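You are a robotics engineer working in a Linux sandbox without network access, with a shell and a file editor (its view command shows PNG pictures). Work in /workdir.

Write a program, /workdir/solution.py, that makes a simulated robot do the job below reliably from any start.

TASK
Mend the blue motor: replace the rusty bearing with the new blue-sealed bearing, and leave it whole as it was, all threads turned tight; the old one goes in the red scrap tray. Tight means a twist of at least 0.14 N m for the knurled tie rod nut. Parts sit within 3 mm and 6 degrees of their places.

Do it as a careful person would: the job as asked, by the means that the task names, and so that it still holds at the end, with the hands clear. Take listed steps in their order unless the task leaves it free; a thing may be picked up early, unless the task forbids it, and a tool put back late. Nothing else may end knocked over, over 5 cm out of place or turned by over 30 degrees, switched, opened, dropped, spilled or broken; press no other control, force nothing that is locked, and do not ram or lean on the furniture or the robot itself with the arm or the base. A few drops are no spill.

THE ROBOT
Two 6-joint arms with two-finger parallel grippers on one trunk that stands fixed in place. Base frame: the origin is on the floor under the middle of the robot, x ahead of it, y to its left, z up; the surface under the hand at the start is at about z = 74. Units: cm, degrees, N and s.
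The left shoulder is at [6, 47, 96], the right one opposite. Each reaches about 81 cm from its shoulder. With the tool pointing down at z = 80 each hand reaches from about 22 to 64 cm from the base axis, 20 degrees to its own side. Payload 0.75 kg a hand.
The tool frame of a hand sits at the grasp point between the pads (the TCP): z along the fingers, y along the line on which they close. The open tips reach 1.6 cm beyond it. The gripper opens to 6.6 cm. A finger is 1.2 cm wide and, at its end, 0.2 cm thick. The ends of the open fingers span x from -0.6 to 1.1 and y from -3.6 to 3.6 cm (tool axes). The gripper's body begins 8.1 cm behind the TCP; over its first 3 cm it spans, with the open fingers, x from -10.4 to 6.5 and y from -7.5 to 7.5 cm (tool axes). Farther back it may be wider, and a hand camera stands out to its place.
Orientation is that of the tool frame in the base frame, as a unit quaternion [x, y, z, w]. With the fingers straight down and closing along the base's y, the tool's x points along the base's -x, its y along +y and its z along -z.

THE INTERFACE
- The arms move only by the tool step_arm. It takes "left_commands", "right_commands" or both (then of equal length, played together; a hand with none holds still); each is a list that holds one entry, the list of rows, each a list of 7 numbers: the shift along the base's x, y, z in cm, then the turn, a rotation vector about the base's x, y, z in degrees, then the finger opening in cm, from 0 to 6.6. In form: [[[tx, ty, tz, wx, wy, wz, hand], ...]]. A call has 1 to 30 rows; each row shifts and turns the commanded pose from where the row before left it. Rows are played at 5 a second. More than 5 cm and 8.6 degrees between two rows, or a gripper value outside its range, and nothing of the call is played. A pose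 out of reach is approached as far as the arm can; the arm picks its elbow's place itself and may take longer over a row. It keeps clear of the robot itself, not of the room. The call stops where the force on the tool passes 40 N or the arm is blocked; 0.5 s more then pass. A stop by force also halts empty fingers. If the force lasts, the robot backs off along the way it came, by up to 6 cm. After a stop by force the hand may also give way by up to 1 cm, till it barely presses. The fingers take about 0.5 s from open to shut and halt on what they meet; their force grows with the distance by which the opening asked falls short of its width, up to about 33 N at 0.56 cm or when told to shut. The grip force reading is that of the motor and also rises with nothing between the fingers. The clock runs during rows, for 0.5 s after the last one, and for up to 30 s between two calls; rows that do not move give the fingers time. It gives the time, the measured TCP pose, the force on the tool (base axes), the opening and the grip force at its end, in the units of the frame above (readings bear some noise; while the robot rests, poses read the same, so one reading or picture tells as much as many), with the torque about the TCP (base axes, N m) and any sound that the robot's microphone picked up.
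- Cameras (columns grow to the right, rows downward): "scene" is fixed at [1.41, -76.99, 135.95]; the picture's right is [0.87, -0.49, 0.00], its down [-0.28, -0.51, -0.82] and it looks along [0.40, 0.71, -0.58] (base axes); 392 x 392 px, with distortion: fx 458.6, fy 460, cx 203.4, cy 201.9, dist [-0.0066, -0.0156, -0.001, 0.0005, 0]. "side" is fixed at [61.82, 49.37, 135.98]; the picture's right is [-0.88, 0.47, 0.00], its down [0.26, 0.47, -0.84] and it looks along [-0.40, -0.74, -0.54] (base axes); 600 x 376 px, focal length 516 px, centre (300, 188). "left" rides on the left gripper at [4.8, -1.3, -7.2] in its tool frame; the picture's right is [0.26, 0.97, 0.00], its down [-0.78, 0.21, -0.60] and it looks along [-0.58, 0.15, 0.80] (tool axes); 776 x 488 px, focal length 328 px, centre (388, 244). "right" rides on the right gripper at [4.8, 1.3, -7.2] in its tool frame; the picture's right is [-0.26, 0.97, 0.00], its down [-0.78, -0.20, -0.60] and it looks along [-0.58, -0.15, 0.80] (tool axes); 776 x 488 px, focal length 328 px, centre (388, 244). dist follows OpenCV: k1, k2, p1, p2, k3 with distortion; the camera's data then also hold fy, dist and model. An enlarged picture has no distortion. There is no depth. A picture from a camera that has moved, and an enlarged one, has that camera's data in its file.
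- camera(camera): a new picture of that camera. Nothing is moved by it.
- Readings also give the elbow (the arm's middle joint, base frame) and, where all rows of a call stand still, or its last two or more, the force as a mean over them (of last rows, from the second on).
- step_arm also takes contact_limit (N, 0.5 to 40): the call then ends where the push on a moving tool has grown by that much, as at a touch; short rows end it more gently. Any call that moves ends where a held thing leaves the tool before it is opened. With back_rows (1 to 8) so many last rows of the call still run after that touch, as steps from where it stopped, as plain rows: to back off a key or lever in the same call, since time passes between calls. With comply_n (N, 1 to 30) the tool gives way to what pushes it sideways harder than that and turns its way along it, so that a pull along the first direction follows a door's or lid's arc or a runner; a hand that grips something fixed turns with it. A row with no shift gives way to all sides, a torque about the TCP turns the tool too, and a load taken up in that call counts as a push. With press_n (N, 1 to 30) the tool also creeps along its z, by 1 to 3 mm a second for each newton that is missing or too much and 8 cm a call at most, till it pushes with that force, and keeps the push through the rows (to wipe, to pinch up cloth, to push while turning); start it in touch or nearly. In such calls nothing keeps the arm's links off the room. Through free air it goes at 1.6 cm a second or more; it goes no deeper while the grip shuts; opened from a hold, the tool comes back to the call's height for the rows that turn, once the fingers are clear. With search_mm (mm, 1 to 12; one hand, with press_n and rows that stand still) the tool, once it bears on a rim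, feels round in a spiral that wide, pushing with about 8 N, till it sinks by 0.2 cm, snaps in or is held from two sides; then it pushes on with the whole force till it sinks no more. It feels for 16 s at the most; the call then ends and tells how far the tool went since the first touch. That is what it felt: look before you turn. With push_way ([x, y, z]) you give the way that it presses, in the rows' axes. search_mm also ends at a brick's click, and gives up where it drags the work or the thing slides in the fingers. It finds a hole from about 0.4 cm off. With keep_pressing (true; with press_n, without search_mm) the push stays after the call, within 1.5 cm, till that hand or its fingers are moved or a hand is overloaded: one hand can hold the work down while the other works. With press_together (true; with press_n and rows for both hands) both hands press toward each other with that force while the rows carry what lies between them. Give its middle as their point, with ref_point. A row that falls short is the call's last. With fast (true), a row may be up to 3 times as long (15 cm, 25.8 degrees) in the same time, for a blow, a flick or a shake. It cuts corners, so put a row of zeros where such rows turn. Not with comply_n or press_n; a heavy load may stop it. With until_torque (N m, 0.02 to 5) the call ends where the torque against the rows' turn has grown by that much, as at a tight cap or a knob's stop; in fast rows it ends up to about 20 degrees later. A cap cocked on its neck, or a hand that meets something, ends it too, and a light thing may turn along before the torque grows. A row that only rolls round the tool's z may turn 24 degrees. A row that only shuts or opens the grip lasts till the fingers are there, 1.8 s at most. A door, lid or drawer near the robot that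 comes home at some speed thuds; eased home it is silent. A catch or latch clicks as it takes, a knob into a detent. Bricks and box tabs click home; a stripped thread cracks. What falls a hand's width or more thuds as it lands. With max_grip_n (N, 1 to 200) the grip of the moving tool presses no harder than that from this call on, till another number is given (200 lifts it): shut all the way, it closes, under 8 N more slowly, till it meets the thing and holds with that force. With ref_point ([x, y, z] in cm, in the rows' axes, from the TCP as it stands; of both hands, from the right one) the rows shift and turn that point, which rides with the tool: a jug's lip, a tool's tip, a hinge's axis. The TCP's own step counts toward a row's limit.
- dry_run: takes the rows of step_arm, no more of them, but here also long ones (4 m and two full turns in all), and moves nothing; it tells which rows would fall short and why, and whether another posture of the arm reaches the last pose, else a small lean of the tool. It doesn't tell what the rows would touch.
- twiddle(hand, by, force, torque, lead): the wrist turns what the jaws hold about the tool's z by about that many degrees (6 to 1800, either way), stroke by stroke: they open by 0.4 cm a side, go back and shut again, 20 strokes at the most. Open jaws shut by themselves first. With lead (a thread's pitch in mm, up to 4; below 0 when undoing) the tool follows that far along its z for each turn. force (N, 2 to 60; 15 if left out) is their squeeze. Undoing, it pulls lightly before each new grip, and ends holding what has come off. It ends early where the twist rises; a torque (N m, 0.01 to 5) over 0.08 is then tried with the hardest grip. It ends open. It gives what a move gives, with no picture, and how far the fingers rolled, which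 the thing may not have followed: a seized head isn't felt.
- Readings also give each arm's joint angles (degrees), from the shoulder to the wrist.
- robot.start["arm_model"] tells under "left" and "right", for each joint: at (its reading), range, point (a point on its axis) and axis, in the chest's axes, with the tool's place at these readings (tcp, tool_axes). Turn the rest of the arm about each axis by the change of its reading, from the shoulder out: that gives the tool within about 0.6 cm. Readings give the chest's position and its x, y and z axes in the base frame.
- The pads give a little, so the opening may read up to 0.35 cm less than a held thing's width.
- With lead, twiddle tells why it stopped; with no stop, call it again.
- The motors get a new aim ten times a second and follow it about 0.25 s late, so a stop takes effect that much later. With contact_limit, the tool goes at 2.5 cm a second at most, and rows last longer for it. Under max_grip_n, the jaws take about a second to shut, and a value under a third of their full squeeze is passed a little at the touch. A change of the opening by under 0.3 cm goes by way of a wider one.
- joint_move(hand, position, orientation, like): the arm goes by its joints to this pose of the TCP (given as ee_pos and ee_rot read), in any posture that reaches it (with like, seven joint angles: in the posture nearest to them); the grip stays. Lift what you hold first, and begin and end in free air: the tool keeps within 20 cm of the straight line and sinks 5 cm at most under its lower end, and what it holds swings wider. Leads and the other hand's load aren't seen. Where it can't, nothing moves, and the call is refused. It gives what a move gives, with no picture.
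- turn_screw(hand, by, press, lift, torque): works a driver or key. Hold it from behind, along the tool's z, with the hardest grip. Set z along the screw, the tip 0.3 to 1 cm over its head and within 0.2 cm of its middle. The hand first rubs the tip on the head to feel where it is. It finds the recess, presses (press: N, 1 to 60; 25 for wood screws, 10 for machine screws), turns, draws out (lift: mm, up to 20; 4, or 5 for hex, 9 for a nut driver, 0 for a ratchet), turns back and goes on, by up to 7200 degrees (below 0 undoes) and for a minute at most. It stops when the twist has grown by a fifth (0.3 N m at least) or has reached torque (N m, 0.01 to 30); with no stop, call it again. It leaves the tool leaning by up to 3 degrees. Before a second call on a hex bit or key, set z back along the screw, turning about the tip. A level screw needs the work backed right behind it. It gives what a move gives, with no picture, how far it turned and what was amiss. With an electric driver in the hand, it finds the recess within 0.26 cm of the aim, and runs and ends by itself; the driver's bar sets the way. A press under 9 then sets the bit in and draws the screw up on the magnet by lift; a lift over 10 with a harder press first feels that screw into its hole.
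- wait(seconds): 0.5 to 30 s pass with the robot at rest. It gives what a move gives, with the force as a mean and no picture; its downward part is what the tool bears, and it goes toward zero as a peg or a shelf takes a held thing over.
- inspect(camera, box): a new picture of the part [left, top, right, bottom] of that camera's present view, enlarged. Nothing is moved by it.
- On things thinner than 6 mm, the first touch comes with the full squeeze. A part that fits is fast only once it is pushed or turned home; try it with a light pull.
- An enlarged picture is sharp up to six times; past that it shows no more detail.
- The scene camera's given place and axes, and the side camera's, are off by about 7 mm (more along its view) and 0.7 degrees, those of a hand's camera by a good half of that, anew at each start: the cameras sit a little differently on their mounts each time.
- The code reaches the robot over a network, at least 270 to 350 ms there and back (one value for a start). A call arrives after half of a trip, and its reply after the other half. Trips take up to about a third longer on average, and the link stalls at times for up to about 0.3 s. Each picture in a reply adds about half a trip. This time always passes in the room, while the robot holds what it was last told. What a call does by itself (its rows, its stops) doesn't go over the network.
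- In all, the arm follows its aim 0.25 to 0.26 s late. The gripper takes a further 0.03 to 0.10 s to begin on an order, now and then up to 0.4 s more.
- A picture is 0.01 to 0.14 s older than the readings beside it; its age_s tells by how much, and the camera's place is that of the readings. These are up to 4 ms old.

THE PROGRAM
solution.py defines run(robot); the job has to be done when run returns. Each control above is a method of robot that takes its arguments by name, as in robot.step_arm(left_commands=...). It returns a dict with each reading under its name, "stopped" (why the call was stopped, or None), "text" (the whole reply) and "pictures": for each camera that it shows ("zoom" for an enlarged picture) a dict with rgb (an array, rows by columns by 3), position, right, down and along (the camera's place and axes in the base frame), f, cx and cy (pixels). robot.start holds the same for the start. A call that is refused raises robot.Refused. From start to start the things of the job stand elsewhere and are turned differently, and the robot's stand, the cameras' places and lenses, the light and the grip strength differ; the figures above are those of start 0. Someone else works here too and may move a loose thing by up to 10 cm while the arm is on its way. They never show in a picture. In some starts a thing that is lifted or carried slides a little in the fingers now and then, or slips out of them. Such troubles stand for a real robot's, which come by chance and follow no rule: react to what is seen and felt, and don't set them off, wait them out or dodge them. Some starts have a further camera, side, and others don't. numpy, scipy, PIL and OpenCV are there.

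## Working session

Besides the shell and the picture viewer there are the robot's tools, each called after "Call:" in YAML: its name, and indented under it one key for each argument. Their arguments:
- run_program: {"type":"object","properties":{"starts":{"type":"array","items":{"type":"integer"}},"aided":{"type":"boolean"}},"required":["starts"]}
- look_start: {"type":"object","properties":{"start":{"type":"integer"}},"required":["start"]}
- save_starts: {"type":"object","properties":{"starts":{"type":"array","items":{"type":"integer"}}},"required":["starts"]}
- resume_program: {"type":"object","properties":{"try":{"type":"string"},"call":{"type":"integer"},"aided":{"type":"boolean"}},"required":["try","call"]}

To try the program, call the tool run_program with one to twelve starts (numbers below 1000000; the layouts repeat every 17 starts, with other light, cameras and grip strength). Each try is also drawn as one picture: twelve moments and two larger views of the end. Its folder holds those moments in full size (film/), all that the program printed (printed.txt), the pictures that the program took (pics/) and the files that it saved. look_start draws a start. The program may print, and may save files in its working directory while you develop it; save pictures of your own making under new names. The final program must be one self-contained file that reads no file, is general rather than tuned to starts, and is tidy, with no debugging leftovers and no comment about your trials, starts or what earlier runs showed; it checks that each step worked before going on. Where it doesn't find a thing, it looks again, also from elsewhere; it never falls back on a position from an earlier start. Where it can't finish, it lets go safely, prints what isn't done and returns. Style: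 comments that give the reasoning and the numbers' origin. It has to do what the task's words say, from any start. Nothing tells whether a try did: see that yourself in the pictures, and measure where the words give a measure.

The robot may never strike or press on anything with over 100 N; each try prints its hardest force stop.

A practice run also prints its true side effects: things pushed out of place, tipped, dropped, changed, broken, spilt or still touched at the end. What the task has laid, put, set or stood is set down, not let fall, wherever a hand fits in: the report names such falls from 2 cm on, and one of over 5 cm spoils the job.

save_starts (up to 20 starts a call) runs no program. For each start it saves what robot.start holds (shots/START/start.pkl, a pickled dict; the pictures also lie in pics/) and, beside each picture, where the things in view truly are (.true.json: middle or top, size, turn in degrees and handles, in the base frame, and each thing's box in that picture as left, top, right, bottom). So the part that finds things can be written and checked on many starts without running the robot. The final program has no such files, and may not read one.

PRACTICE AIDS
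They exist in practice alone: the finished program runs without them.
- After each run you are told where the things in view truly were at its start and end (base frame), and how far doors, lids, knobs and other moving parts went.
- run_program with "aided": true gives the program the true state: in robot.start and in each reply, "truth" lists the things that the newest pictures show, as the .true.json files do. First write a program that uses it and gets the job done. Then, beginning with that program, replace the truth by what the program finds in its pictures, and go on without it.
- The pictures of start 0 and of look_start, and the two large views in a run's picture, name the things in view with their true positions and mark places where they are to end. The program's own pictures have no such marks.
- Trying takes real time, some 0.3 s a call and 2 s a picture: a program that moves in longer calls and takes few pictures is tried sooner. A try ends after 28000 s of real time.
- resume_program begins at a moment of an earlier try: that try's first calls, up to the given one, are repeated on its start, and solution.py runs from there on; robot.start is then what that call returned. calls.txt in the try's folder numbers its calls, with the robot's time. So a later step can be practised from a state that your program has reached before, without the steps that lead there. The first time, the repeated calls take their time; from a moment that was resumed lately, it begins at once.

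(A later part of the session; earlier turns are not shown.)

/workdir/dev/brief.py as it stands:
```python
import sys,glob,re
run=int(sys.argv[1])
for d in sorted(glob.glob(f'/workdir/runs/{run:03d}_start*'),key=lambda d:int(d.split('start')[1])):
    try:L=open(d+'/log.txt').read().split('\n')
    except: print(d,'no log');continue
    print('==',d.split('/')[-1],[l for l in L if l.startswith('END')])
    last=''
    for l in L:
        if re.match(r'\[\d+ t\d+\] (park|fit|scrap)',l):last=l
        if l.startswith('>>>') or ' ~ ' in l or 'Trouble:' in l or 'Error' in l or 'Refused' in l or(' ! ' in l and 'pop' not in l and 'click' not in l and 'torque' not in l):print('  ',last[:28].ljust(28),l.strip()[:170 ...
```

Call:
run_program:
  starts: [34,35,36,37,38,39,40,41,42,43,44,46]
  aided: true

```text
start 34: the program ran to its end; ended at 1169 s after 571 calls; force stops 0; side effects: none; picture: runs/025_start34/film.png
truly, at the start (base frame, cm): blue-sealed bearing middle [46.6, -11.9, 74.5], turned -38.0 degrees; end shield middle [37.0, 0.0, 85.0], turned -90.0 degrees; cream fan middle [37.0, 0.0, 88.3], turned -90.0 degrees; blue fan cowl middle [37.0, 0.0, 87.5], turned -90.0 degrees; scrap top [32.5, -24.1, 74.4], turned 73.0 degrees; red scrap tray middle [32.5, -24.1, 75.5], turned 73.0 degrees
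truly, at the end (base frame, cm): end shield middle [37.1, -0.1, 85.0], turned -90.0 degrees; knurled tie rod nut middle [37.0, 4.5, 85.6], turned -57.0 degrees; knurled tie rod nut middle [37.0, -4.5, 85.6], turned -76.0 degrees; cream fan middle [37.0, 0.0, 88.3], turned -90.0 degrees; blue fan cowl middle [37.0, 0.0, 87.5], turned -90.0 degrees; rusty bearing middle [32.2, -24.0, 74.9], turned -115.0 degrees; scrap top [32.6, -24.0, 74.4], turned 73.0 degrees; red scrap tray middle [32.6, -24.0, 75.5], turned 73.0 degrees; leaflet middle [64.3, -22.3, 87.3], turned -95.0 degrees
new bearing: the new bearing isn't seen in the fingers

start 35: the program ran to its end; ended at 1049 s after 492 calls; force stops 0; side effects: none; picture: runs/025_start35/film.png
truly, at the start (base frame, cm): blue-sealed bearing middle [41.8, -0.6, 74.5], turned 129.0 degrees; end shield middle [42.0, 15.0, 85.0], turned -90.0 degrees; cream fan middle [42.0, 15.0, 88.3], turned -90.0 degrees; blue fan cowl middle [42.0, 15.0, 87.5], turned -90.0 degrees; scrap top [35.5, -13.6, 74.4], turned -121.0 degrees; red scrap tray middle [35.5, -13.6, 75.5], turned -121.0 degrees
truly, at the end (base frame, cm): blue-sealed bearing middle [42.0, 15.0, 84.9], turned 84.0 degrees; end shield middle [42.0, 14.9, 85.0], turned -90.0 degrees; knurled tie rod nut middle [42.0, 19.5, 85.6], turned -44.0 degrees; knurled tie rod nut middle [42.0, 10.5, 85.6], turned -136.0 degrees; cream fan middle [42.0, 15.0, 88.3], turned -90.0 degrees; blue fan cowl middle [42.0, 15.0, 87.5], turned -90.0 degrees; rusty bearing middle [33.8, -15.7, 74.9], turned -176.0 degrees; scrap top [35.5, -13.5, 74.4], turned -121.0 degrees; red scrap tray middle [35.5, -13.5, 75.5], turned -121.0 degrees

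start 36: the program ran to its end; ended at 1333 s after 671 calls; force stops 0; side effects: none; picture: runs/025_start36/film.png
truly, at the start (base frame, cm): blue-sealed bearing middle [38.3, 0.1, 74.5], turned 3.0 degrees; end shield middle [37.0, 15.0, 85.0], turned -90.0 degrees; knurled tie rod nut middle [37.0, 10.5, 85.6], turned -90.0 degrees; cream fan middle [37.0, 15.0, 88.3], turned -90.0 degrees; blue fan cowl middle [37.0, 15.0, 87.5], turned -90.0 degrees; scrap top [33.8, -16.3, 74.4], turned -65.0 degrees; red scrap tray middle [33.8, -16.3, 75.5], turned -65.0 degrees
truly, at the end (base frame, cm): blue-sealed bearing middle [37.0, 15.0, 84.9], turned -43.0 degrees; end shield middle [37.0, 15.1, 85.0], turned -90.0 degrees; knurled tie rod nut middle [37.0, 19.5, 85.6], turned -49.0 degrees; knurled tie rod nut middle [37.0, 10.5, 85.6], turned -40.0 degrees; cream fan middle [37.0, 15.0, 88.3], turned -90.0 degrees; blue fan cowl middle [37.0, 15.0, 87.5], turned -90.0 degrees; rusty bearing middle [34.2, -16.5, 74.9], turned -86.0 degrees; scrap top [33.8, -16.3, 74.4], turned -65.0 degrees; red scrap tray middle [33.8, -16.3, 75.5], turned -65.0 degrees

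start 37: the program ran to its end; ended at 1087 s after 510 calls; force stops 0; side effects: none; picture: runs/025_start37/film.png
truly, at the start (base frame, cm): blue-sealed bearing middle [28.6, -4.4, 74.5], turned -165.0 degrees; cream fan middle [42.0, 0.0, 88.3], turned -90.0 degrees; blue fan cowl middle [42.0, 0.0, 87.5], turned -90.0 degrees; scrap top [32.2, -21.1, 74.4], turned -104.0 degrees; red scrap tray middle [32.2, -21.1, 75.5], turned -104.0 degrees
truly, at the end (base frame, cm): blue-sealed bearing middle [42.0, 0.0, 84.9], turned 138.0 degrees; end shield middle [42.0, -0.1, 85.0], turned -90.0 degrees; knurled tie rod nut middle [42.0, 4.5, 85.6], turned -40.0 degrees; knurled tie rod nut middle [42.0, -4.5, 85.6], turned -52.0 degrees; cream fan middle [42.0, 0.0, 88.3], turned -90.0 degrees; blue fan cowl middle [42.0, 0.0, 87.5], turned -90.0 degrees; rusty bearing middle [32.7, -20.3, 74.9], turned -94.0 degrees; scrap top [32.3, -21.0, 74.4], turned -104.0 degrees; red scrap tray middle [32.3, -21.0, 75.5], turned -104.0 degrees

start 38: the program ran to its end; ended at 1094 s after 518 calls; force stops 0; side effects: none; picture: runs/025_start38/film.png
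truly, at the start (base frame, cm): blue-sealed bearing middle [36.7, -2.2, 74.5], turned -157.0 degrees; cream fan middle [47.0, 10.0, 88.3], turned -90.0 degrees; blue fan cowl middle [47.0, 10.0, 87.5], turned -90.0 degrees; scrap top [50.3, -20.9, 74.4], turned -116.0 degrees; red scrap tray middle [50.3, -20.9, 75.5], turned -116.0 degrees
truly, at the end (base frame, cm): blue-sealed bearing middle [47.0, 10.0, 84.9], turned -177.0 degrees; end shield middle [47.0, 10.0, 85.0], turned -90.0 degrees; knurled tie rod nut middle [47.0, 14.5, 85.6], turned -25.0 degrees; knurled tie rod nut middle [47.0, 5.5, 85.6], turned -44.0 degrees; cream fan middle [47.0, 10.0, 88.3], turned -90.0 degrees; blue fan cowl middle [47.0, 10.0, 87.5], turned -90.0 degrees; rusty bearing middle [50.6, -21.0, 74.9], turned -150.0 degrees; scrap top [50.3, -20.9, 74.4], turned -116.0 degrees; red scrap tray middle [50.3, -20.9, 75.5], turned -116.0 degrees

start 39: the program ran to its end; ended at 1028 s after 472 calls; force stops 0; side effects: none; picture: runs/025_start39/film.png
truly, at the start (base frame, cm): blue-sealed bearing middle [30.8, -3.1, 74.5], turned 103.0 degrees; end shield middle [37.0, 10.0, 85.0], turned -90.0 degrees; knurled tie rod nut middle [37.0, 14.5, 85.6], turned -90.0 degrees; cream fan middle [37.0, 10.0, 88.3], turned -90.0 degrees; blue fan cowl middle [37.0, 10.0, 87.5], turned -90.0 degrees; scrap top [33.7, -24.8, 74.4], turned -69.0 degrees; red scrap tray middle [33.7, -24.8, 75.5], turned -69.0 degrees; leaflet middle [65.5, -3.4, 87.3], turned -80.0 degrees
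truly, at the end (base frame, cm): blue-sealed bearing middle [37.0, 10.0, 84.9], turned 88.0 degrees; end shield middle [37.0, 10.0, 85.0], turned -90.0 degrees; knurled tie rod nut middle [37.0, 14.5, 85.6], turned -61.0 degrees; knurled tie rod nut middle [37.0, 5.5, 85.6], turned -68.0 degrees; cream fan middle [37.0, 10.0, 88.3], turned -90.0 degrees; blue fan cowl middle [37.0, 10.0, 87.5], turned -90.0 degrees; rusty bearing middle [33.5, -25.0, 74.9], turned -160.0 degrees; scrap top [33.8, -24.8, 74.4], turned -69.0 degrees; red scrap tray middle [33.8, -24.8, 75.5], turned -69.0 degrees

start 40: the program ran to its end; ended at 1140 s after 545 calls; force stops 0; side effects: none; picture: runs/025_start40/film.png
truly, at the start (base frame, cm): blue-sealed bearing middle [34.1, -11.3, 74.5], turned 104.0 degrees; end shield middle [42.0, 10.0, 85.0], turned -90.0 degrees; cream fan middle [42.0, 10.0, 88.3], turned -90.0 degrees; blue fan cowl middle [42.0, 10.0, 87.5], turned -90.0 degrees; scrap top [40.6, -24.7, 74.4], turned -94.0 degrees; red scrap tray middle [40.6, -24.7, 75.5], turned -94.0 degrees; leaflet middle [63.4, -10.4, 87.3], turned -87.0 degrees
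truly, at the end (base frame, cm): blue-sealed bearing middle [34.1, -11.3, 74.5], turned 104.0 degrees; end shield middle [24.1, 11.9, 75.0], turned 148.0 degrees; knurled tie rod nut middle [28.2, 21.8, 75.0], turned 175.0 degrees; knurled tie rod nut middle [45.7, 37.8, 75.0], turned -73.0 degrees; cream fan middle [38.3, 27.6, 75.3], turned -61.0 degrees; blue fan cowl middle [52.0, 25.5, 77.9], turned -76.0 degrees; rusty bearing middle [42.0, 10.0, 84.9], turned -90.0 degrees; scrap top [40.6, -24.7, 74.4], turned -94.0 degrees; red scrap tray middle [40.6, -24.7, 75.5], turned -94.0 degrees
rusty bearing: the rusty bearing has left the fingers
rusty bearing: the rusty bearing is nowhere to be seen
rusty bearing: the rusty bearing is nowhere to be seen
rusty bearing: the rusty bearing is nowhere to be seen
CRASH ob(robot).work()
    ~~~~~~~~~~~~~~~^^
  File "solution.py", line 1457, in work
    self.persist(self.scrap, old)
    ~~~~~~~~~~~~^^^^^^^^^^^^^^^^^
  File "solution.py", line 1432, in persist
    raise Trouble(f"giving up at the {part.shape.name}")
<run_path>.Trouble: giving up at the rusty bearing

start 41: the program ran to its end; ended at 1003 s after 479 calls; force stops 0; side effects: none; picture: runs/025_start41/film.png
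truly, at the start (base frame, cm): blue-sealed bearing middle [44.3, -5.1, 74.5], turned 143.0 degrees; end shield middle [37.0, 10.0, 85.0], turned -90.0 degrees; knurled tie rod nut middle [37.0, 14.5, 85.6], turned -90.0 degrees; knurled tie rod nut middle [37.0, 5.5, 85.6], turned -90.0 degrees; cream fan middle [37.0, 10.0, 88.3], turned -90.0 degrees; blue fan cowl middle [37.0, 10.0, 87.5], turned -90.0 degrees; scrap top [39.4, -21.9, 74.4], turned -124.0 degrees; red scrap tray middle [39.4, -21.9, 75.5], turned -124.0 degrees; leaflet middle [62.5, -17.4, 87.3], turned -98.0 degrees
truly, at the end (base frame, cm): blue-sealed bearing middle [37.0, 10.0, 84.9], turned 162.0 degrees; end shield middle [37.0, 10.0, 85.0], turned -90.0 degrees; knurled tie rod nut middle [37.0, 14.5, 85.6], turned -40.0 degrees; knurled tie rod nut middle [37.0, 5.5, 85.6], turned -67.0 degrees; cream fan middle [37.0, 10.0, 88.3], turned -90.0 degrees; blue fan cowl middle [37.0, 10.0, 87.5], turned -90.0 degrees; rusty bearing middle [39.1, -22.5, 74.9], turned -151.0 degrees; scrap top [39.4, -21.9, 74.4], turned -124.0 degrees; red scrap tray middle [39.4, -21.9, 75.5], turned -124.0 degrees; leaflet middle [62.5, -17.4, 87.3], turned -98.0 degrees

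start 42: the program ran to its end; ended at 1044 s after 496 calls; force stops 0; side effects: none; picture: runs/025_start42/film.png
truly, at the start (base frame, cm): blue-sealed bearing middle [24.7, 2.3, 74.5], turned 5.0 degrees; end shield middle [37.0, 10.0, 85.0], turned -90.0 degrees; knurled tie rod nut middle [37.0, 14.5, 85.6], turned -90.0 degrees; knurled tie rod nut middle [37.0, 5.5, 85.6], turned -90.0 degrees; cream fan middle [37.0, 10.0, 88.3], turned -90.0 degrees; blue fan cowl middle [37.0, 10.0, 87.5], turned -90.0 degrees; scrap top [33.6, -11.6, 74.4], turned 55.0 degrees; red scrap tray middle [33.6, -11.6, 75.5], turned 55.0 degrees; leaflet middle [62.5, -22.9, 87.3], turned -101.0 degrees
truly, at the end (base frame, cm): blue-sealed bearing middle [37.0, 10.0, 84.9], turned 70.0 degrees; end shield middle [37.0, 9.9, 85.0], turned -90.0 degrees; knurled tie rod nut middle [37.0, 14.5, 85.6], turned -36.0 degrees; knurled tie rod nut middle [37.0, 5.5, 85.6], turned -67.0 degrees; cream fan middle [37.0, 10.0, 88.3], turned -90.0 degrees; blue fan cowl middle [37.0, 10.0, 87.5], turned -90.0 degrees; rusty bearing middle [33.8, -11.0, 74.9], turned -77.0 degrees; scrap top [33.6, -11.5, 74.4], turned 55.0 degrees; red scrap tray middle [33.6, -11.5, 75.5], turned 55.0 degrees; leaflet middle [62.5, -22.9, 87.3], turned -101.0 degrees

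start 43: the program ran to its end; ended at 1075 s after 516 calls; force stops 0; side effects: none; picture: runs/025_start43/film.png
truly, at the start (base frame, cm): blue-sealed bearing middle [43.5, -6.8, 74.5], turned 105.0 degrees; cream fan middle [47.0, 10.0, 88.3], turned -90.0 degrees; blue fan cowl middle [47.0, 10.0, 87.5], turned -90.0 degrees; scrap top [31.6, -17.0, 74.4], turned -102.0 degrees; red scrap tray middle [31.6, -17.0, 75.5], turned -102.0 degrees
truly, at the end (base frame, cm): blue-sealed bearing middle [47.0, 10.0, 84.9], turned -135.0 degrees; end shield middle [47.0, 10.0, 85.0], turned -90.0 degrees; knurled tie rod nut middle [47.0, 14.5, 85.6], turned -46.0 degrees; knurled tie rod nut middle [47.0, 5.5, 85.6], turned -75.0 degrees; cream fan middle [47.0, 10.0, 88.3], turned -90.0 degrees; blue fan cowl middle [47.0, 10.0, 87.5], turned -90.0 degrees; rusty bearing middle [32.1, -16.6, 74.9], turned -148.0 degrees; scrap top [31.6, -17.0, 74.4], turned -102.0 degrees; red scrap tray middle [31.6, -17.0, 75.5], turned -102.0 degrees

start 44: the program ran to its end; ended at 1122 s after 523 calls; force stops 0; side effects: none; picture: runs/025_start44/film.png
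truly, at the start (base frame, cm): blue-sealed bearing middle [29.2, 12.2, 74.5], turned -115.0 degrees; knurled tie rod nut middle [42.0, 0.5, 85.6], turned -90.0 degrees; cream fan middle [42.0, 5.0, 88.3], turned -90.0 degrees; blue fan cowl middle [42.0, 5.0, 87.5], turned -90.0 degrees; scrap top [36.8, -26.5, 74.4], turned -123.0 degrees; red scrap tray middle [36.8, -26.5, 75.5], turned -123.0 degrees
truly, at the end (base frame, cm): blue-sealed bearing middle [42.0, 5.0, 84.9], turned -140.0 degrees; end shield middle [42.0, 5.0, 85.0], turned -90.0 degrees; knurled tie rod nut middle [42.0, 9.5, 85.6], turned -51.0 degrees; knurled tie rod nut middle [42.0, 0.5, 85.6], turned -82.0 degrees; cream fan middle [42.0, 5.0, 88.3], turned -90.0 degrees; blue fan cowl middle [42.0, 5.0, 87.5], turned -90.0 degrees; rusty bearing middle [36.7, -26.5, 74.9], turned -146.0 degrees; scrap top [36.8, -26.4, 74.4], turned -123.0 degrees; red scrap tray middle [36.8, -26.4, 75.5], turned -123.0 degrees

start 46: the program ran to its end; ended at 1077 s after 504 calls; force stops 0; side effects: none; picture: runs/025_start46/film.png
truly, at the start (base frame, cm): blue-sealed bearing middle [57.5, 11.8, 74.5], turned 58.0 degrees; knurled tie rod nut middle [42.0, 0.5, 85.6], turned -90.0 degrees; cream fan middle [42.0, 5.0, 88.3], turned -90.0 degrees; blue fan cowl middle [42.0, 5.0, 87.5], turned -90.0 degrees; scrap top [32.0, -25.2, 74.4], turned -99.0 degrees; red scrap tray middle [32.0, -25.2, 75.5], turned -99.0 degrees
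truly, at the end (base frame, cm): blue-sealed bearing middle [42.0, 5.0, 84.9], turned 89.0 degrees; end shield middle [42.0, 5.0, 85.0], turned -90.0 degrees; knurled tie rod nut middle [42.0, 9.5, 85.6], turned -35.0 degrees; knurled tie rod nut middle [42.0, 0.5, 85.6], turned -80.0 degrees; cream fan middle [42.0, 5.0, 88.3], turned -90.0 degrees; blue fan cowl middle [42.0, 5.0, 87.5], turned -90.0 degrees; rusty bearing middle [31.3, -24.8, 74.9], turned -69.0 degrees; scrap top [32.1, -25.1, 74.4], turned -99.0 degrees; red scrap tray middle [32.1, -25.1, 75.5], turned -99.0 degrees
```

```bash
cd /workdir && cp -r src src_025 && python3 dev/brief.py 25 | grep -v "snap" | head -70
```

```text
== 025_start34 ['END t 1168.8 calls 571 pics 76 cpu 67']
   [200 t467] fit [new bearing] >>> new bearing: the new bearing isn't seen in the fingers T[37.0, 0.1, 88.1] y-28.0 t8
== 025_start35 ['END t 1049.2 calls 492 pics 63 cpu 49']
== 025_start36 ['END t 1332.9 calls 671 pics 70 cpu 55']
== 025_start37 ['END t 1087.0 calls 510 pics 61 cpu 54']
== 025_start38 ['END t 1094.2 calls 518 pics 62 cpu 48']
== 025_start39 ['END t 1027.6 calls 472 pics 64 cpu 50']
== 025_start40 ['END t 1138.9 calls 545 pics 153 cpu 120']
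   [175 t424] scrap [rusty bear >>> rusty bearing: the rusty bearing has left the fingers T[42.0, 10.0, 84.9] y-90.0 t0
   [188 t451] scrap [rusty bear >>> rusty bearing: the rusty bearing is nowhere to be seen T[42.0, 10.0, 84.9] y-90.0 t0
   [307 t679] scrap [rusty bear >>> rusty bearing: the rusty bearing is nowhere to be seen T[42.0, 10.0, 84.9] y-90.0 t0
   [427 t911] scrap [rusty bear >>> rusty bearing: the rusty bearing is nowhere to be seen T[42.0, 10.0, 84.9] y-90.0 t0
   [427 t911] scrap [rusty bear <run_path>.Trouble: giving up at the rusty bearing
== 025_start41 ['END t 1003.1 calls 479 pics 60 cpu 46']
== 025_start42 ['END t 1043.6 calls 496 pics 62 cpu 45']
== 025_start43 ['END t 1075.1 calls 516 pics 64 cpu 54']
== 025_start44 ['END t 1121.8 calls 523 pics 60 cpu 46']
== 025_start46 ['END t 1076.3 calls 504 pics 60 cpu 43']
```

```bash
cd /workdir && grep -n "scrap \[" -A40 runs/025_start40/log.txt | cut -c1-220 | head -60; grep -n "fit \[new" -A45 runs/025_start34/log.txt | cut -c1-230 | head -60
```

```text
52:[175 t424] scrap [rusty bearing]
53-    [180 t436] examine open motor -> True [41.86  9.64 84.22] y-88.6 t0.0 q0.68 slant[0.87 1.  ] T- pic24 fits[0.68]
54-    [181 t436] examine rusty bearing -> True [41.83  9.68 84.29] y-88.6 t0.0 q0.85 slant[0.87 1.  ] T[42.0, 10.0, 84.9] y-89.0 t0 pic25 fits[0.85]
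55-    [183 t439] examine rusty bearing -> True [41.89  9.68 84.28] y-88.6 t0.0 q0.80 slant[0.81 0.86] T[42.0, 10.0, 84.9] y-89.0 t0 pic26 fits[0.8]
56-  [184 t441] approach rusty bearing -> True roll 2 lean 0.4 stretch 52.5 miss [ 0.03  0.03 -0.03]
57->>> rusty bearing: the rusty bearing has left the fingers T[42.0, 10.0, 84.9] y-90.0 t0
58-[186 t446] let_go [left,rusty bearing]
59:[188 t451] scrap [rusty bearing]
60-  [188 t451] search [rusty bearing]
61-    [190 t453] sighting rusty bearing -> None 
62-    [191 t453] examine_fallen rusty bearing -> False  slant[0.81 0.9 ] T[42.0, 10.0, 84.9] y-90.0 t0 pic28 fits[0.34, 0.33, 0.31, 0.3, 0.26, 0.28, 0.32, 0.3, 0.38, 0.32, 0.31, 0.3, 0.27, 0.3, 0.37, 0.37, 0.34, 0.29, 0
63-    [194 t460] sighting rusty bearing -> None 
64-    [195 t460] examine_fallen rusty bearing -> False  slant[0.81 0.9 ] T[42.0, 10.0, 84.9] y-90.0 t0 pic30 fits[0.76, 0.37, 0.25, 0.26, 0.3, 0.32, 0.26, 0.31, 0.35, 0.36, 0.38, 0.36, 0.28, 0.28, 0.29, 0.25, 0.25, 0.23
65-    [198 t469] sighting rusty bearing -> None 
66-    [199 t469] examine_fallen rusty bearing -> False  slant[0.8 0.9] T[42.0, 10.0, 84.9] y-90.0 t0 pic32 fits[0.23, 0.28, 0.27, 0.27, 0.24, 0.23, 0.33, 0.23, 0.28, 0.25, 0.32, 0.32, 0.28, 0.29, 0.3, 0.29, 0.29, 0.31, 
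67-    [202 t476] sighting rusty bearing -> None 
68-    [203 t476] examine_fallen rusty bearing -> False  slant[0.81 0.9 ] T[42.0, 10.0, 84.9] y-90.0 t0 pic34 fits[0.33, 0.28, 0.32, 0.3, 0.31, 0.28, 0.3, 0.31, 0.25, 0.27, 0.29, 0.29, 0.31, 0.29, 0.4, 0.35, 0.31, 0.29, 
69-    [206 t484] sighting rusty bearing -> None 
70-    [207 t484] examine_fallen rusty bearing -> False  slant[0.81 0.9 ] T[42.0, 10.0, 84.9] y-90.0 t0 pic36 fits[0.4, 0.46, 0.28, 0.27, 0.44, 0.44, 0.38, 0.42, 0.32, 0.32, 0.46, 0.46, 0.3, 0.3, 0.26, 0.27, 0.32, 0.31, 
71-    [210 t492] sighting rusty bearing -> None 
72-    [211 t492] examine_fallen rusty bearing -> False  slant[0.8 0.9] T[42.0, 10.0, 84.9] y-90.0 t0 pic38 fits[0.31, 0.28, 0.29, 0.3, 0.19, 0.21, 0.26, 0.23, 0.22, 0.24, 0.27, 0.28, 0.36, 0.35, 0.3, 0.29, 0.27, 0.25, 0
73-    [214 t501] sighting rusty bearing -> None 
74-    [217 t505] sighting rusty bearing -> None 
75-    [220 t511] sighting rusty bearing -> None 
76-    [223 t517] sighting rusty bearing -> None 
77-    [226 t522] sighting rusty bearing -> None 
78-    [229 t527] sighting rusty bearing -> None 
79-    [233 t538] sighting rusty bearing -> None 
80-    [236 t542] sighting rusty bearing -> None 
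81-    [239 t548] sighting rusty bearing -> None 
82-    [242 t554] sighting rusty bearing -> None 
83-    [245 t559] sighting rusty bearing -> None 
84-    [248 t564] sighting rusty bearing -> None 
85-    [252 t575] sighting rusty bearing -> None 
86-    [255 t579] sighting rusty bearing -> None 
87-    [258 t585] sighting rusty bearing -> None 
88-    [261 t591] sighting rusty bearing -> None 
89-    [264 t596] sighting rusty bearing -> None 
90-    [267 t602] sighting rusty bearing -> None 
91-    [271 t611] sighting rusty bearing -> None 
92-    [274 t616] sighting rusty bearing -> None 
93-    [277 t621] sighting rusty bearing -> None 
94-    [280 t628] sighting rusty bearing -> None 
95-    [283 t632] sighting rusty bearing -> None 
96-    [286 t638] sighting rusty bearing -> None 
97-    [290 t648] sighting rusty bearing -> None 
98-    [293 t652] sighting rusty bearing -> None 
99-    [296 t658] sighting rusty bearing -> None 
--
105:[307 t679] scrap [rusty bearing]
106-  [307 t679] search [rusty bearing]
107-    [310 t686] sighting rusty bearing -> None 
108-    [311 t686] examine_fallen rusty bearing -> False  slant[0.81 0.9 ] T[42.0, 10.0, 84.9] y-90.0 t0 pic70 fits[0.3, 0.31, 0.26, 0.32, 0.29, 0.29, 0.31, 0.33, 0.34, 0.29, 0.29, 0.26, 0.32, 0.34, 0.31, 0.31, 0.21, 0.2
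109-    [314 t694] sighting rusty bearing -> None 
110-    [315 t694] examine_fallen rusty bearing -> False  slant[0.81 0.9 ] T[42.0, 10.0, 84.9] y-90.0 t0 pic72 fits[0.36, 0.43, 0.23, 0.29, 0.27, 0.26, 0.26, 0.24, 0.36, 0.37, 0.26, 0.27, 0.34, 0.34, 0.28, 0.28, 0.23, 0.
111-    [318 t702] sighting rusty bearing -> None 
112-    [319 t702] examine_fallen rusty bearing -> False  slant[0.8 0.9] T[42.0, 10.0, 84.9] y-90.0 t0 pic74 fits[0.3, 0.3, 0.27, 0.22, 0.3, 0.25, 0.31, 0.3, 0.28, 0.3, 0.19, 0.28, 0.2, 0.25, 0.31, 0.29, 0.3, 0.27, 0.25,
113-    [322 t710] sighting rusty bearing -> None 
114-    [323 t710] examine_fallen rusty bearing -> False  slant[0.8 0.9] T[42.0, 10.0, 84.9] y-90.0 t0 pic76 fits[0.3, 0.27, 0.34, 0.32, 0.27, 0.3, 0.32, 0.28, 0.32, 0.28, 0.34, 0.32, 0.27, 0.28, 0.27, 0.31, 0.32, 0.31, 
115-    [326 t716] sighting rusty bearing -> None 
62:[200 t467] fit [new bearing]
63-    [204 t475] examine new bearing -> True [ 46.81 -12.17  73.86] y-0.0 t0.0 q0.86 slant[ 1.11 -0.8 ] T[46.6, -11.9, 74.5] y-38.0 t0 pic30 fits[0.12, 0.86]
64-    [208 t480] examine new bearing -> False  slant[ 1.12 -0.79] T[52.1, -6.4, 74.5] y-36.0 t0 pic31 fits[0.0, 0.0, 0.0, 0.0, 0.0, 0.0, 0.0, 0.0]
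65-  [208 t480] approach new bearing -> False 
66-    [212 t487] examine new bearing -> False  slant[ 1.12 -0.77] T[52.1, -6.4, 74.5] y-36.0 t0 pic32 fits[0.0, 0.03, 0.04, 0.05, 0.09, 0.07, 0.03, 0.03]
67-    [212 t487] search [new bearing]
68-      [215 t493] sighting new bearing -> [52.67 -7.23 74.2 ] y0.0 t0.0 q1.06 
69-      [216 t493] examine_fallen new bearing -> True [52.76 -7.06 73.72] y-0.0 t1.4 q0.91 slant[ 1.09 -0.53] T[52.1, -6.4, 74.5] y-36.0 t0 pic34 fits[0.92, 0.9, 0.91, 0.91, 0.9, 0.91, 0.9, 0.89, 0.9, 0.9, 0.91, 0.88, 0.67, 0.65,
70-  [216 t493] approach new bearing -> False 
71-      [219 t502] examine_fallen new bearing -> True [52.06 -6.44 73.79] y-0.0 t1.2 q0.87 slant[ 1.11 -0.77] T[52.1, -6.4, 74.5] y-36.0 t0 pic35 fits[0.88, 0.86, 0.86, 0.85, 0.86, 0.84, 0.86, 0.86, 0.85, 0.86, 0.86, 0.86, 0.83, 
72-    [219 t502] examine new bearing -> True [52.06 -6.44 73.79] y-0.0 t1.2 q0.87 slant[ 1.11 -0.77] T[52.1, -6.4, 74.5] y-36.0 t0 pic35 fits[0.88, 0.86, 0.86, 0.85, 0.86, 0.84, 0.86, 0.86, 0.85, 0.86, 0.86, 0.86, 0.83, 0.85, 0.8
73-    [221 t507] examine new bearing -> True [52.06 -6.55 73.81] y-0.0 t0.0 q0.84 slant[ 0.87 -1.44] T[52.1, -6.4, 74.5] y-36.0 t0 pic36 fits[0.84]
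74-  [222 t509] approach new bearing -> True roll 19 lean 25.1 stretch 53.7 miss [-0.07  0.01  0.01]
75-  [224 t513] insert [right]
76-    [228 t520] examine open motor -> True [36.91 -0.28 84.13] y3.0 t0.0 q0.85 slant[ 1.31 -0.3 ] T- pic37 fits[0.85]
77-    [229 t520] measure_hold new bearing -> [36.92 -0.03 90.26] y2.6 t0.6 q0.75 inhand[0.9  0.01 1.81] turn[-0.38  0.86  0.19] T[36.9, 0.4, 90.9] y-34.0 t1 pic38
78-    [243 t545] sink new bearing -> 1.71 F[-1. -3.  5.] T[37.0, 0.0, 86.5] y-33.0 t8
79-    [244 t545] measure_hold new bearing -> [37.02 -0.45 85.85] y2.3 t8.2 q0.59 inhand[ 0.99 -0.    1.76] turn[ 0.34  8.29 -0.18] T[37.0, 0.0, 86.5] y-33.0 t8 pic39
80-    [246 t548] measure_hold new bearing -> [36.94 -0.49 86.96] y2.4 t7.7 q0.64 inhand[ 0.98 -0.    1.77] turn[ 0.07 -0.49 -0.03] T[36.9, 0.0, 87.6] y-33.0 t7 pic40
81-    [250 t556] sink new bearing -> 2.17 F[-4. -5.  8.] T[37.0, 0.1, 87.1] y-29.0 t7
82-    [251 t556] measure_hold new bearing -> [36.95 -0.35 86.37] y2.5 t7.6 q0.56 inhand[1.15 0.02 1.56] turn[-0.46  7.91  0.26] T[37.0, 0.1, 87.1] y-29.0 t7 pic41
83-    [253 t560] measure_hold new bearing -> [37.   -0.37 87.47] y2.6 t8.1 q0.59 inhand[1.15 0.01 1.58] turn[ 0.17  0.52 -0.08] T[37.1, 0.1, 88.2] y-29.0 t8 pic42
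84-    [262 t577] sink new bearing -> 2.11 F[-4. -7.  8.] T[37.0, 0.1, 87.1] y-28.0 t7
85-    [263 t577] measure_hold new bearing -> [36.5  -0.63 86.51] y2.3 t8.8 q0.51 inhand[1.5  0.17 0.89] turn[ 0.21  9.13 -0.15] T[37.0, 0.1, 87.0] y-28.0 t8 pic43
86->>> new bearing: the new bearing isn't seen in the fingers T[37.0, 0.1, 88.1] y-28.0 t8
87-[265 t581] let_go [right,new bearing]
88-  [265 t581] set_down [right,[ 44.85 -16.01  74.2 ] y45.0 t0.0 q1.00]
89-    [273 t601] sink new bearing -> 0.05 F[-7. -2.  9.] T[45.2, -15.2, 74.5] y13.0 t1
90-    [275 t604] release new bearing -> None F[ 7.  3. -6.] T[45.2, -15.2, 74.5] y13.0 t0
91:[275 t604] fit [new bearing]
92-      [280 t616] examine_fallen new bearing -> True [ 45.35 -15.57  73.93] y45.0 t0.7 q0.90 slant[ 1.01 -1.01] T[45.2, -15.2, 74.5] y13.0 t0 pic45 fits[0.88, 0.86, 0.86, 0.9, 0.88, 0.89, 0.9, 0.9, 0.89, 0.89, 0.89, 0.89, 0.6, 0
93-    [280 t616] examine new bearing -> True [ 45.35 -15.57  73.93] y45.0 t0.7 q0.90 slant[ 1.01 -1.01] T[45.2, -15.2, 74.5] y13.0 t0 pic45 fits[0.88, 0.86, 0.86, 0.9, 0.88, 0.89, 0.9, 0.9, 0.89, 0.89, 0.89, 0.89, 0.6, 0.58, 0.6,
94-    [282 t620] examine new bearing -> True [ 45.25 -15.53  73.94] y45.0 t0.0 q1.00 slant[ 1.   -1.08] T[45.2, -15.2, 74.5] y13.0 t0 pic46 fits[1.0]
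95-  [283 t623] approach new bearing -> True roll 6 lean 4.3 stretch 49.7 miss [0.07 0.05 0.02]
96-  [285 t627] insert [right]
97-    [289 t635] examine open motor -> True [37.18 -0.39 84.29] y63.0 t0.0 q0.68 slant[ 1.31 -0.31] T- pic47 fits[0.68]
98-    [290 t635] measure_hold new bearing -> [36.72 -0.38 89.62] y63.3 t0.8 q0.95 inhand[ 0.55 -0.01  1.78] turn[ 0.53  0.75 -0.04] T[36.6, 0.0, 90.2] y32.0 t0 pic48
99-    [305 t659] sink new bearing -> 0.02 F[ 2. -0. 10.] T[37.0, 0.0, 84.9] y32.0 t0
100-    [306 t659] measure_hold new bearing -> [37.16 -0.4  84.35] y63.0 t0.9 q0.74 inhand[ 0.58 -0.01  1.74] turn[0.07 1.09 0.  ] T[37.0, 0.0, 84.9] y32.0 t0 pic49
101-  [308 t664] release new bearing -> None F[ 1.  1. -4.] T[37.0, 0.0, 84.9] y32.0 t0
102-  [309 t664] examine new bearing -> True [37.13 -0.38 84.3 ] y63.0 t0.0 q0.98 slant[ 1.3  -0.34] T[37.0, 0.0, 84.9] y32.0 t0 pic50 fits[0.98]
103-[309 t664] fit [end shield]
104-    [313 t675] examine end shield -> True [50.76 30.04 74.17] y-45.0 t0.0 q0.84 slant[1.56 0.02] T[50.8, 30.0, 75.0] y-48.0 t0 pic51 fits[0.84]
105-    [316 t680] examine end shield -> True [50.74 30.05 74.13] y-44.9 t0.0 q0.84 slant[1.54 0.07] T[50.8, 30.0, 75.0] y-48.0 t0 pic52 fits[0.84]
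106-  [317 t682] approach end shield -> True roll 6 lean 3.9 stretch 46.4 miss [-0.08  0.04 -0.1 ]
107-  [319 t686] insert [left]
108-    [323 t695] measure_hold end shield -> [36.98 -0.1  89.9 ] y-87.3 t0.3 q0.72 inhand[0.38 0.01 2.4 ] turn[-0.11 -0.    0.08] T[37.1, 0.0, 90.7] y-90.0 t0 pic53
109-    [340 t722] sink end shield -> 0.06 F[-4.  6.  9.] T[37.1, -0.1, 85.0] y-90.0 t0
110-    [341 t722] measure_hold end shield -> [36.97 -0.12 84.1 ] y-87.2 t0.1 q0.67 inhand[0.35 0.02 2.46] turn[0.04 0.28 0.16] T[37.1, -0.1, 85.0] y-90.0 t0 pic54
111-  [343 t726] release end shield -> None F[ 5. -8. -2.] T[37.1, -0.1, 85.0] y-90.0 t0
112-  [344 t726] examine end shield -> True [36.9  -0.11 84.17] y-87.1 t0.0 q0.84 slant[ 1.5  -0.83] T[37.1, -0.1, 85.0] y-90.0 t0 pic55 fits[0.84]
113-[344 t726] fit [nut]
114-    [348 t737] examine nut -> True [ 49.03 -21.99  74.06] y-120.0 t0.0 q0.91 slant[ 0.85 -1.19] T[48.9, -21.7, 75.0] y-96.0 t0 pic56 fits[0.91]
115-    [350 t740] examine nut -> True [ 48.99 -22.01  74.17] y-120.0 t0.0 q0.96 slant[ 0.83 -1.21] T[48.9, -21.7, 75.0] y-96.0 t0 pic57 fits[0.96]
116-  [351 t742] approach nut -> True roll 60 lean 0.3 stretch 50.4 miss [0.02 0.07 0.12]
117-  [353 t746] insert [right]
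118-    [357 t754] measure_hold nut -> [37.25 -4.95 86.81] y-72.1 t0.8 q0.98 inhand[ 0.14 -0.03  2.5 ] turn[ 0.66  0.38 -0.  ] T[37.1, -4.5, 87.8] y-48.0 t0 pic58
119-    [369 t772] sink nut -> 0.49 F[-4. -8. 10.] T[37.0, -4.5, 86.1] y-48.0 t0
120-    [370 t772] measure_hold nut -> [37.22 -4.93 85.11] y-72.4 t0.6 q0.98 inhand[ 0.17 -0.03  2.47] turn[0.42 0.42 0.  ] T[37.0, -4.5, 86.1] y-48.0 t0 pic59
121-  [370 t772] screw_on [right,nut]
```

```bash
cd /workdir && grep -E "^\[|sink|measure_hold|>>>" runs/025_start36/log.txt | cut -c1-170 | sed -n 1,200p | awk '/fit \[new/{f=1} f' | head -60; for d in runs/025_*; do echo -n "$d "; grep -E "approach .* True" $d/log.txt | sed -E 's/.*approach (.*) -> True roll (-?[0-9]+) lean ([0-9]+).*/\3/' | tr '\n' ' '; echo; done; cat dev/tw2.py | head -30
```

```text
[224 t525] fit [new bearing]
    [241 t559] measure_hold new bearing -> [37.25 15.05 90.21] y-46.2 t0.7 q0.94 inhand[0.5  0.01 1.95] turn[0.01 0.81 0.  ] T[37.2, 15.1, 90.7] y-43.0 t1 pic34
    [260 t593] sink new bearing -> 0.07 F[ 3. -2.  4.] T[37.0, 15.0, 85.0] y-43.0 t1
    [261 t593] measure_hold new bearing -> [37.01 14.98 84.38] y-46.3 t0.2 q0.72 inhand[0.5  0.01 1.97] turn[ 0.11  0.18 -0.02] T[37.0, 15.0, 85.0] y-43.0 t1 pic35
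[264 t597] fit [end shield]
    [285 t636] measure_hold end shield -> [37.32 14.74 89.6 ] y88.6 t0.6 q0.80 inhand[-0.01  0.01  2.85] turn[-0.02 -1.08  0.22] T[37.2, 14.7, 90.7] y-90.0 t1 pic39
    [304 t669] sink end shield -> 0.02 F[ 4. -3.  3.] T[37.0, 15.1, 85.0] y-90.0 t0
    [305 t669] measure_hold end shield -> [37.06 15.08 83.92] y88.4 t0.2 q0.80 inhand[-0.   -0.    2.82] turn[ 0.28 -0.02  0.04] T[37.0, 15.1, 85.0] y-90.0 t0 pic40
[308 t673] fit [nut]
    [330 t715] measure_hold nut -> [37.19 10.66 86.63] y-45.7 t0.7 q0.91 inhand[-0.    0.02  2.83] turn[-0.61  0.61  0.  ] T[37.1, 10.7, 87.7] y-14.0 t1 pic44
    [342 t734] sink nut -> 0.45 F[-6.  7.  3.] T[37.0, 10.5, 86.1] y-14.0 t0
    [343 t734] measure_hold nut -> [37.09 10.44 84.98] y-45.8 t1.2 q0.88 inhand[0.03 0.03 2.86] turn[-0.13  1.36 -0.02] T[37.0, 10.5, 86.1] y-14.0 t0 pic45
[423 t899] fit [nut]
    [444 t938] measure_hold nut -> [37.25 19.68 87.13] y-45.8 t0.2 q0.85 inhand[-0.14  0.01  2.53] turn[-0.13 -0.25 -0.  ] T[37.1, 19.7, 88.2] y-17.0 t1 pic49
    [457 t960] sink nut -> 0.48 F[ 2. -0.  6.] T[37.0, 19.5, 86.1] y-17.0 t0
    [458 t960] measure_hold nut -> [37.09 19.47 85.05] y-46.0 t1.4 q0.90 inhand[-0.12  0.01  2.56] turn[-0.32  1.29 -0.01] T[37.0, 19.5, 86.1] y-17.0 t0 pic50
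[539 t1122] fit [fan]
    [561 t1160] measure_hold fan -> [37.3  14.89 89.82] y-1.2 t0.2 q0.86 inhand[0.28 0.01 3.6 ] turn[-0.18 -0.11  0.2 ] T[37.2, 14.9, 91.3] y-90.0 t0 pic54
    [570 t1174] sink fan -> 1.77 F[ 0. -0. 10.] T[36.8, 15.3, 90.1] y-90.0 t1
    [571 t1174] measure_hold fan -> [36.92 15.3  88.53] y-1.2 t1.0 q0.92 inhand[0.28 0.01 3.61] turn[ 0.13 -0.04  0.02] T[36.8, 15.3, 90.1] y-90.0 t1 pic55
    [573 t1177] measure_hold fan -> [37.   15.18 90.15] y-1.2 t0.9 q0.92 inhand[0.28 0.01 3.6 ] turn[ 0.02 -0.02 -0.  ] T[36.9, 15.1, 91.7] y-90.0 t0 pic56
    [582 t1192] sink fan -> 1.77 F[-1.  1. 10.] T[36.9, 15.4, 90.1] y-90.0 t1
    [583 t1192] measure_hold fan -> [37.03 15.39 88.53] y-1.3 t0.9 q0.91 inhand[0.28 0.01 3.6 ] turn[ 0.1  -0.03  0.01] T[36.9, 15.3, 90.1] y-90.0 t1 pic57
    [585 t1194] measure_hold fan -> [36.9  15.51 89.93] y-1.2 t1.4 q0.89 inhand[ 0.28 -0.    3.61] turn[ 0.01 -0.01  0.  ] T[36.8, 15.5, 91.5] y-90.0 t1 pic58
    [594 t1209] sink fan -> 1.78 F[ 0. -1. 11.] T[36.8, 15.4, 90.0] y-90.0 t0
    [595 t1209] measure_hold fan -> [36.9  15.39 88.54] y-1.3 t0.5 q0.87 inhand[ 0.28 -0.    3.6 ] turn[ 0.01  0.01 -0.01] T[36.8, 15.4, 90.0] y-90.0 t0 pic59
    [597 t1212] measure_hold fan -> [36.71 15.59 89.7 ] y-1.2 t1.6 q0.90 inhand[0.28 0.   3.61] turn[-0.   -0.04  0.01] T[36.6, 15.6, 91.2] y-90.0 t1 pic60
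    [606 t1226] sink fan -> 1.76 F[-1.  0. 10.] T[36.6, 15.2, 90.1] y-90.0 t1
    [607 t1226] measure_hold fan -> [36.73 15.24 88.52] y-1.2 t0.9 q0.91 inhand[0.28 0.   3.61] turn[ 0.03 -0.04  0.01] T[36.6, 15.2, 90.1] y-90.0 t1 pic61
    [609 t1228] measure_hold fan -> [36.53 15.43 89.76] y-0.9 t1.8 q0.93 inhand[ 0.28 -0.    3.6 ] turn[-0.01 -0.02 -0.02] T[36.4, 15.4, 91.3] y-90.0 t2 pic62
    [622 t1251] sink fan -> 0.00 F[ 2. -0.  7.] T[37.0, 15.0, 88.3] y-90.0 t0
    [623 t1251] measure_hold fan -> [37.12 15.02 86.76] y-1.2 t0.1 q0.90 inhand[ 0.27 -0.01  3.6 ] turn[ 0.05 -0.23  0.01] T[37.0, 15.0, 88.3] y-90.0 t0 pic63
[626 t1255] fit [cowl]
    [644 t1287] measure_hold cowl -> [37.22 14.79 90.74] y-1.4 t0.5 q0.85 inhand[-0.09  0.01  8.22] turn[-0.2  -1.2   0.17] T[37.1, 14.8, 94.8] y-91.0 t0 pic67
    [666 t1324] sink cowl -> -0.03 F[ 3. -4.  6.] T[37.0, 15.0, 87.5] y-90.0 t0
    [667 t1324] measure_hold cowl -> [37.11 15.05 83.49] y-1.3 t0.2 q0.87 inhand[-0.14  0.02  8.21] turn[-0.07 -0.35  0.13] T[37.0, 15.0, 87.5] y-90.0 t0 pic68
runs/025_start34 7 4 0 0 4 4 25 4 3 0 0 4 8 
runs/025_start35 0 0 0 0 0 0 0 19 0 0 0 0 0 
runs/025_start36 0 0 0 0 0 0 0 8 0 0 0 0 0 
runs/025_start37 16 12 0 0 12 11 19 12 0 0 12 16 
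runs/025_start38 4 0 0 0 0 0 0 3 0 0 0 0 3 
runs/025_start39 0 0 0 0 0 25 25 0 0 0 0 0 
runs/025_start40 0 0 0 0 0 0 
runs/025_start41 0 0 0 0 0 25 24 0 0 0 0 0 
runs/025_start42 0 0 0 0 0 25 7 0 0 0 0 0 
runs/025_start43 8 0 0 0 0 0 0 0 0 0 0 0 0 4 
runs/025_start44 3 0 0 0 0 20 16 0 0 0 0 7 
runs/025_start46 3 0 0 0 0 20 24 0 0 0 0 4 
import sys,glob,re
for d in sorted(glob.glob(f'/workdir/runs/{int(sys.argv[1]):03d}_start*')):
    S=open(d+'/spy.txt').read().split('\n');idx=[i for i,s in enumerate(S) if re.search(r' n1 \[[^]]*, -(13|14|23)\.\d+\] 0.0',s)]
    if not idx:continue
    ends=[i for k,i in enumerate(idx) if k==len(idx)-1 or idx[k+1]-i>12]
    for last in ends:
        out=[]
        for s in S[last-9:last+3]:
            m=re.search(r'Tz(\S+) w(\S+).* y(\S+) t\d',s)
            if m:out.append(f"{'*' if ' n1 ' in s else ''}{float(m.group(3)):.0f}"+(f"({100*float(m.group(1)):.0f})" if ' n1 ' in s else ''))
        print(d[-7:],' '.join(out))
```

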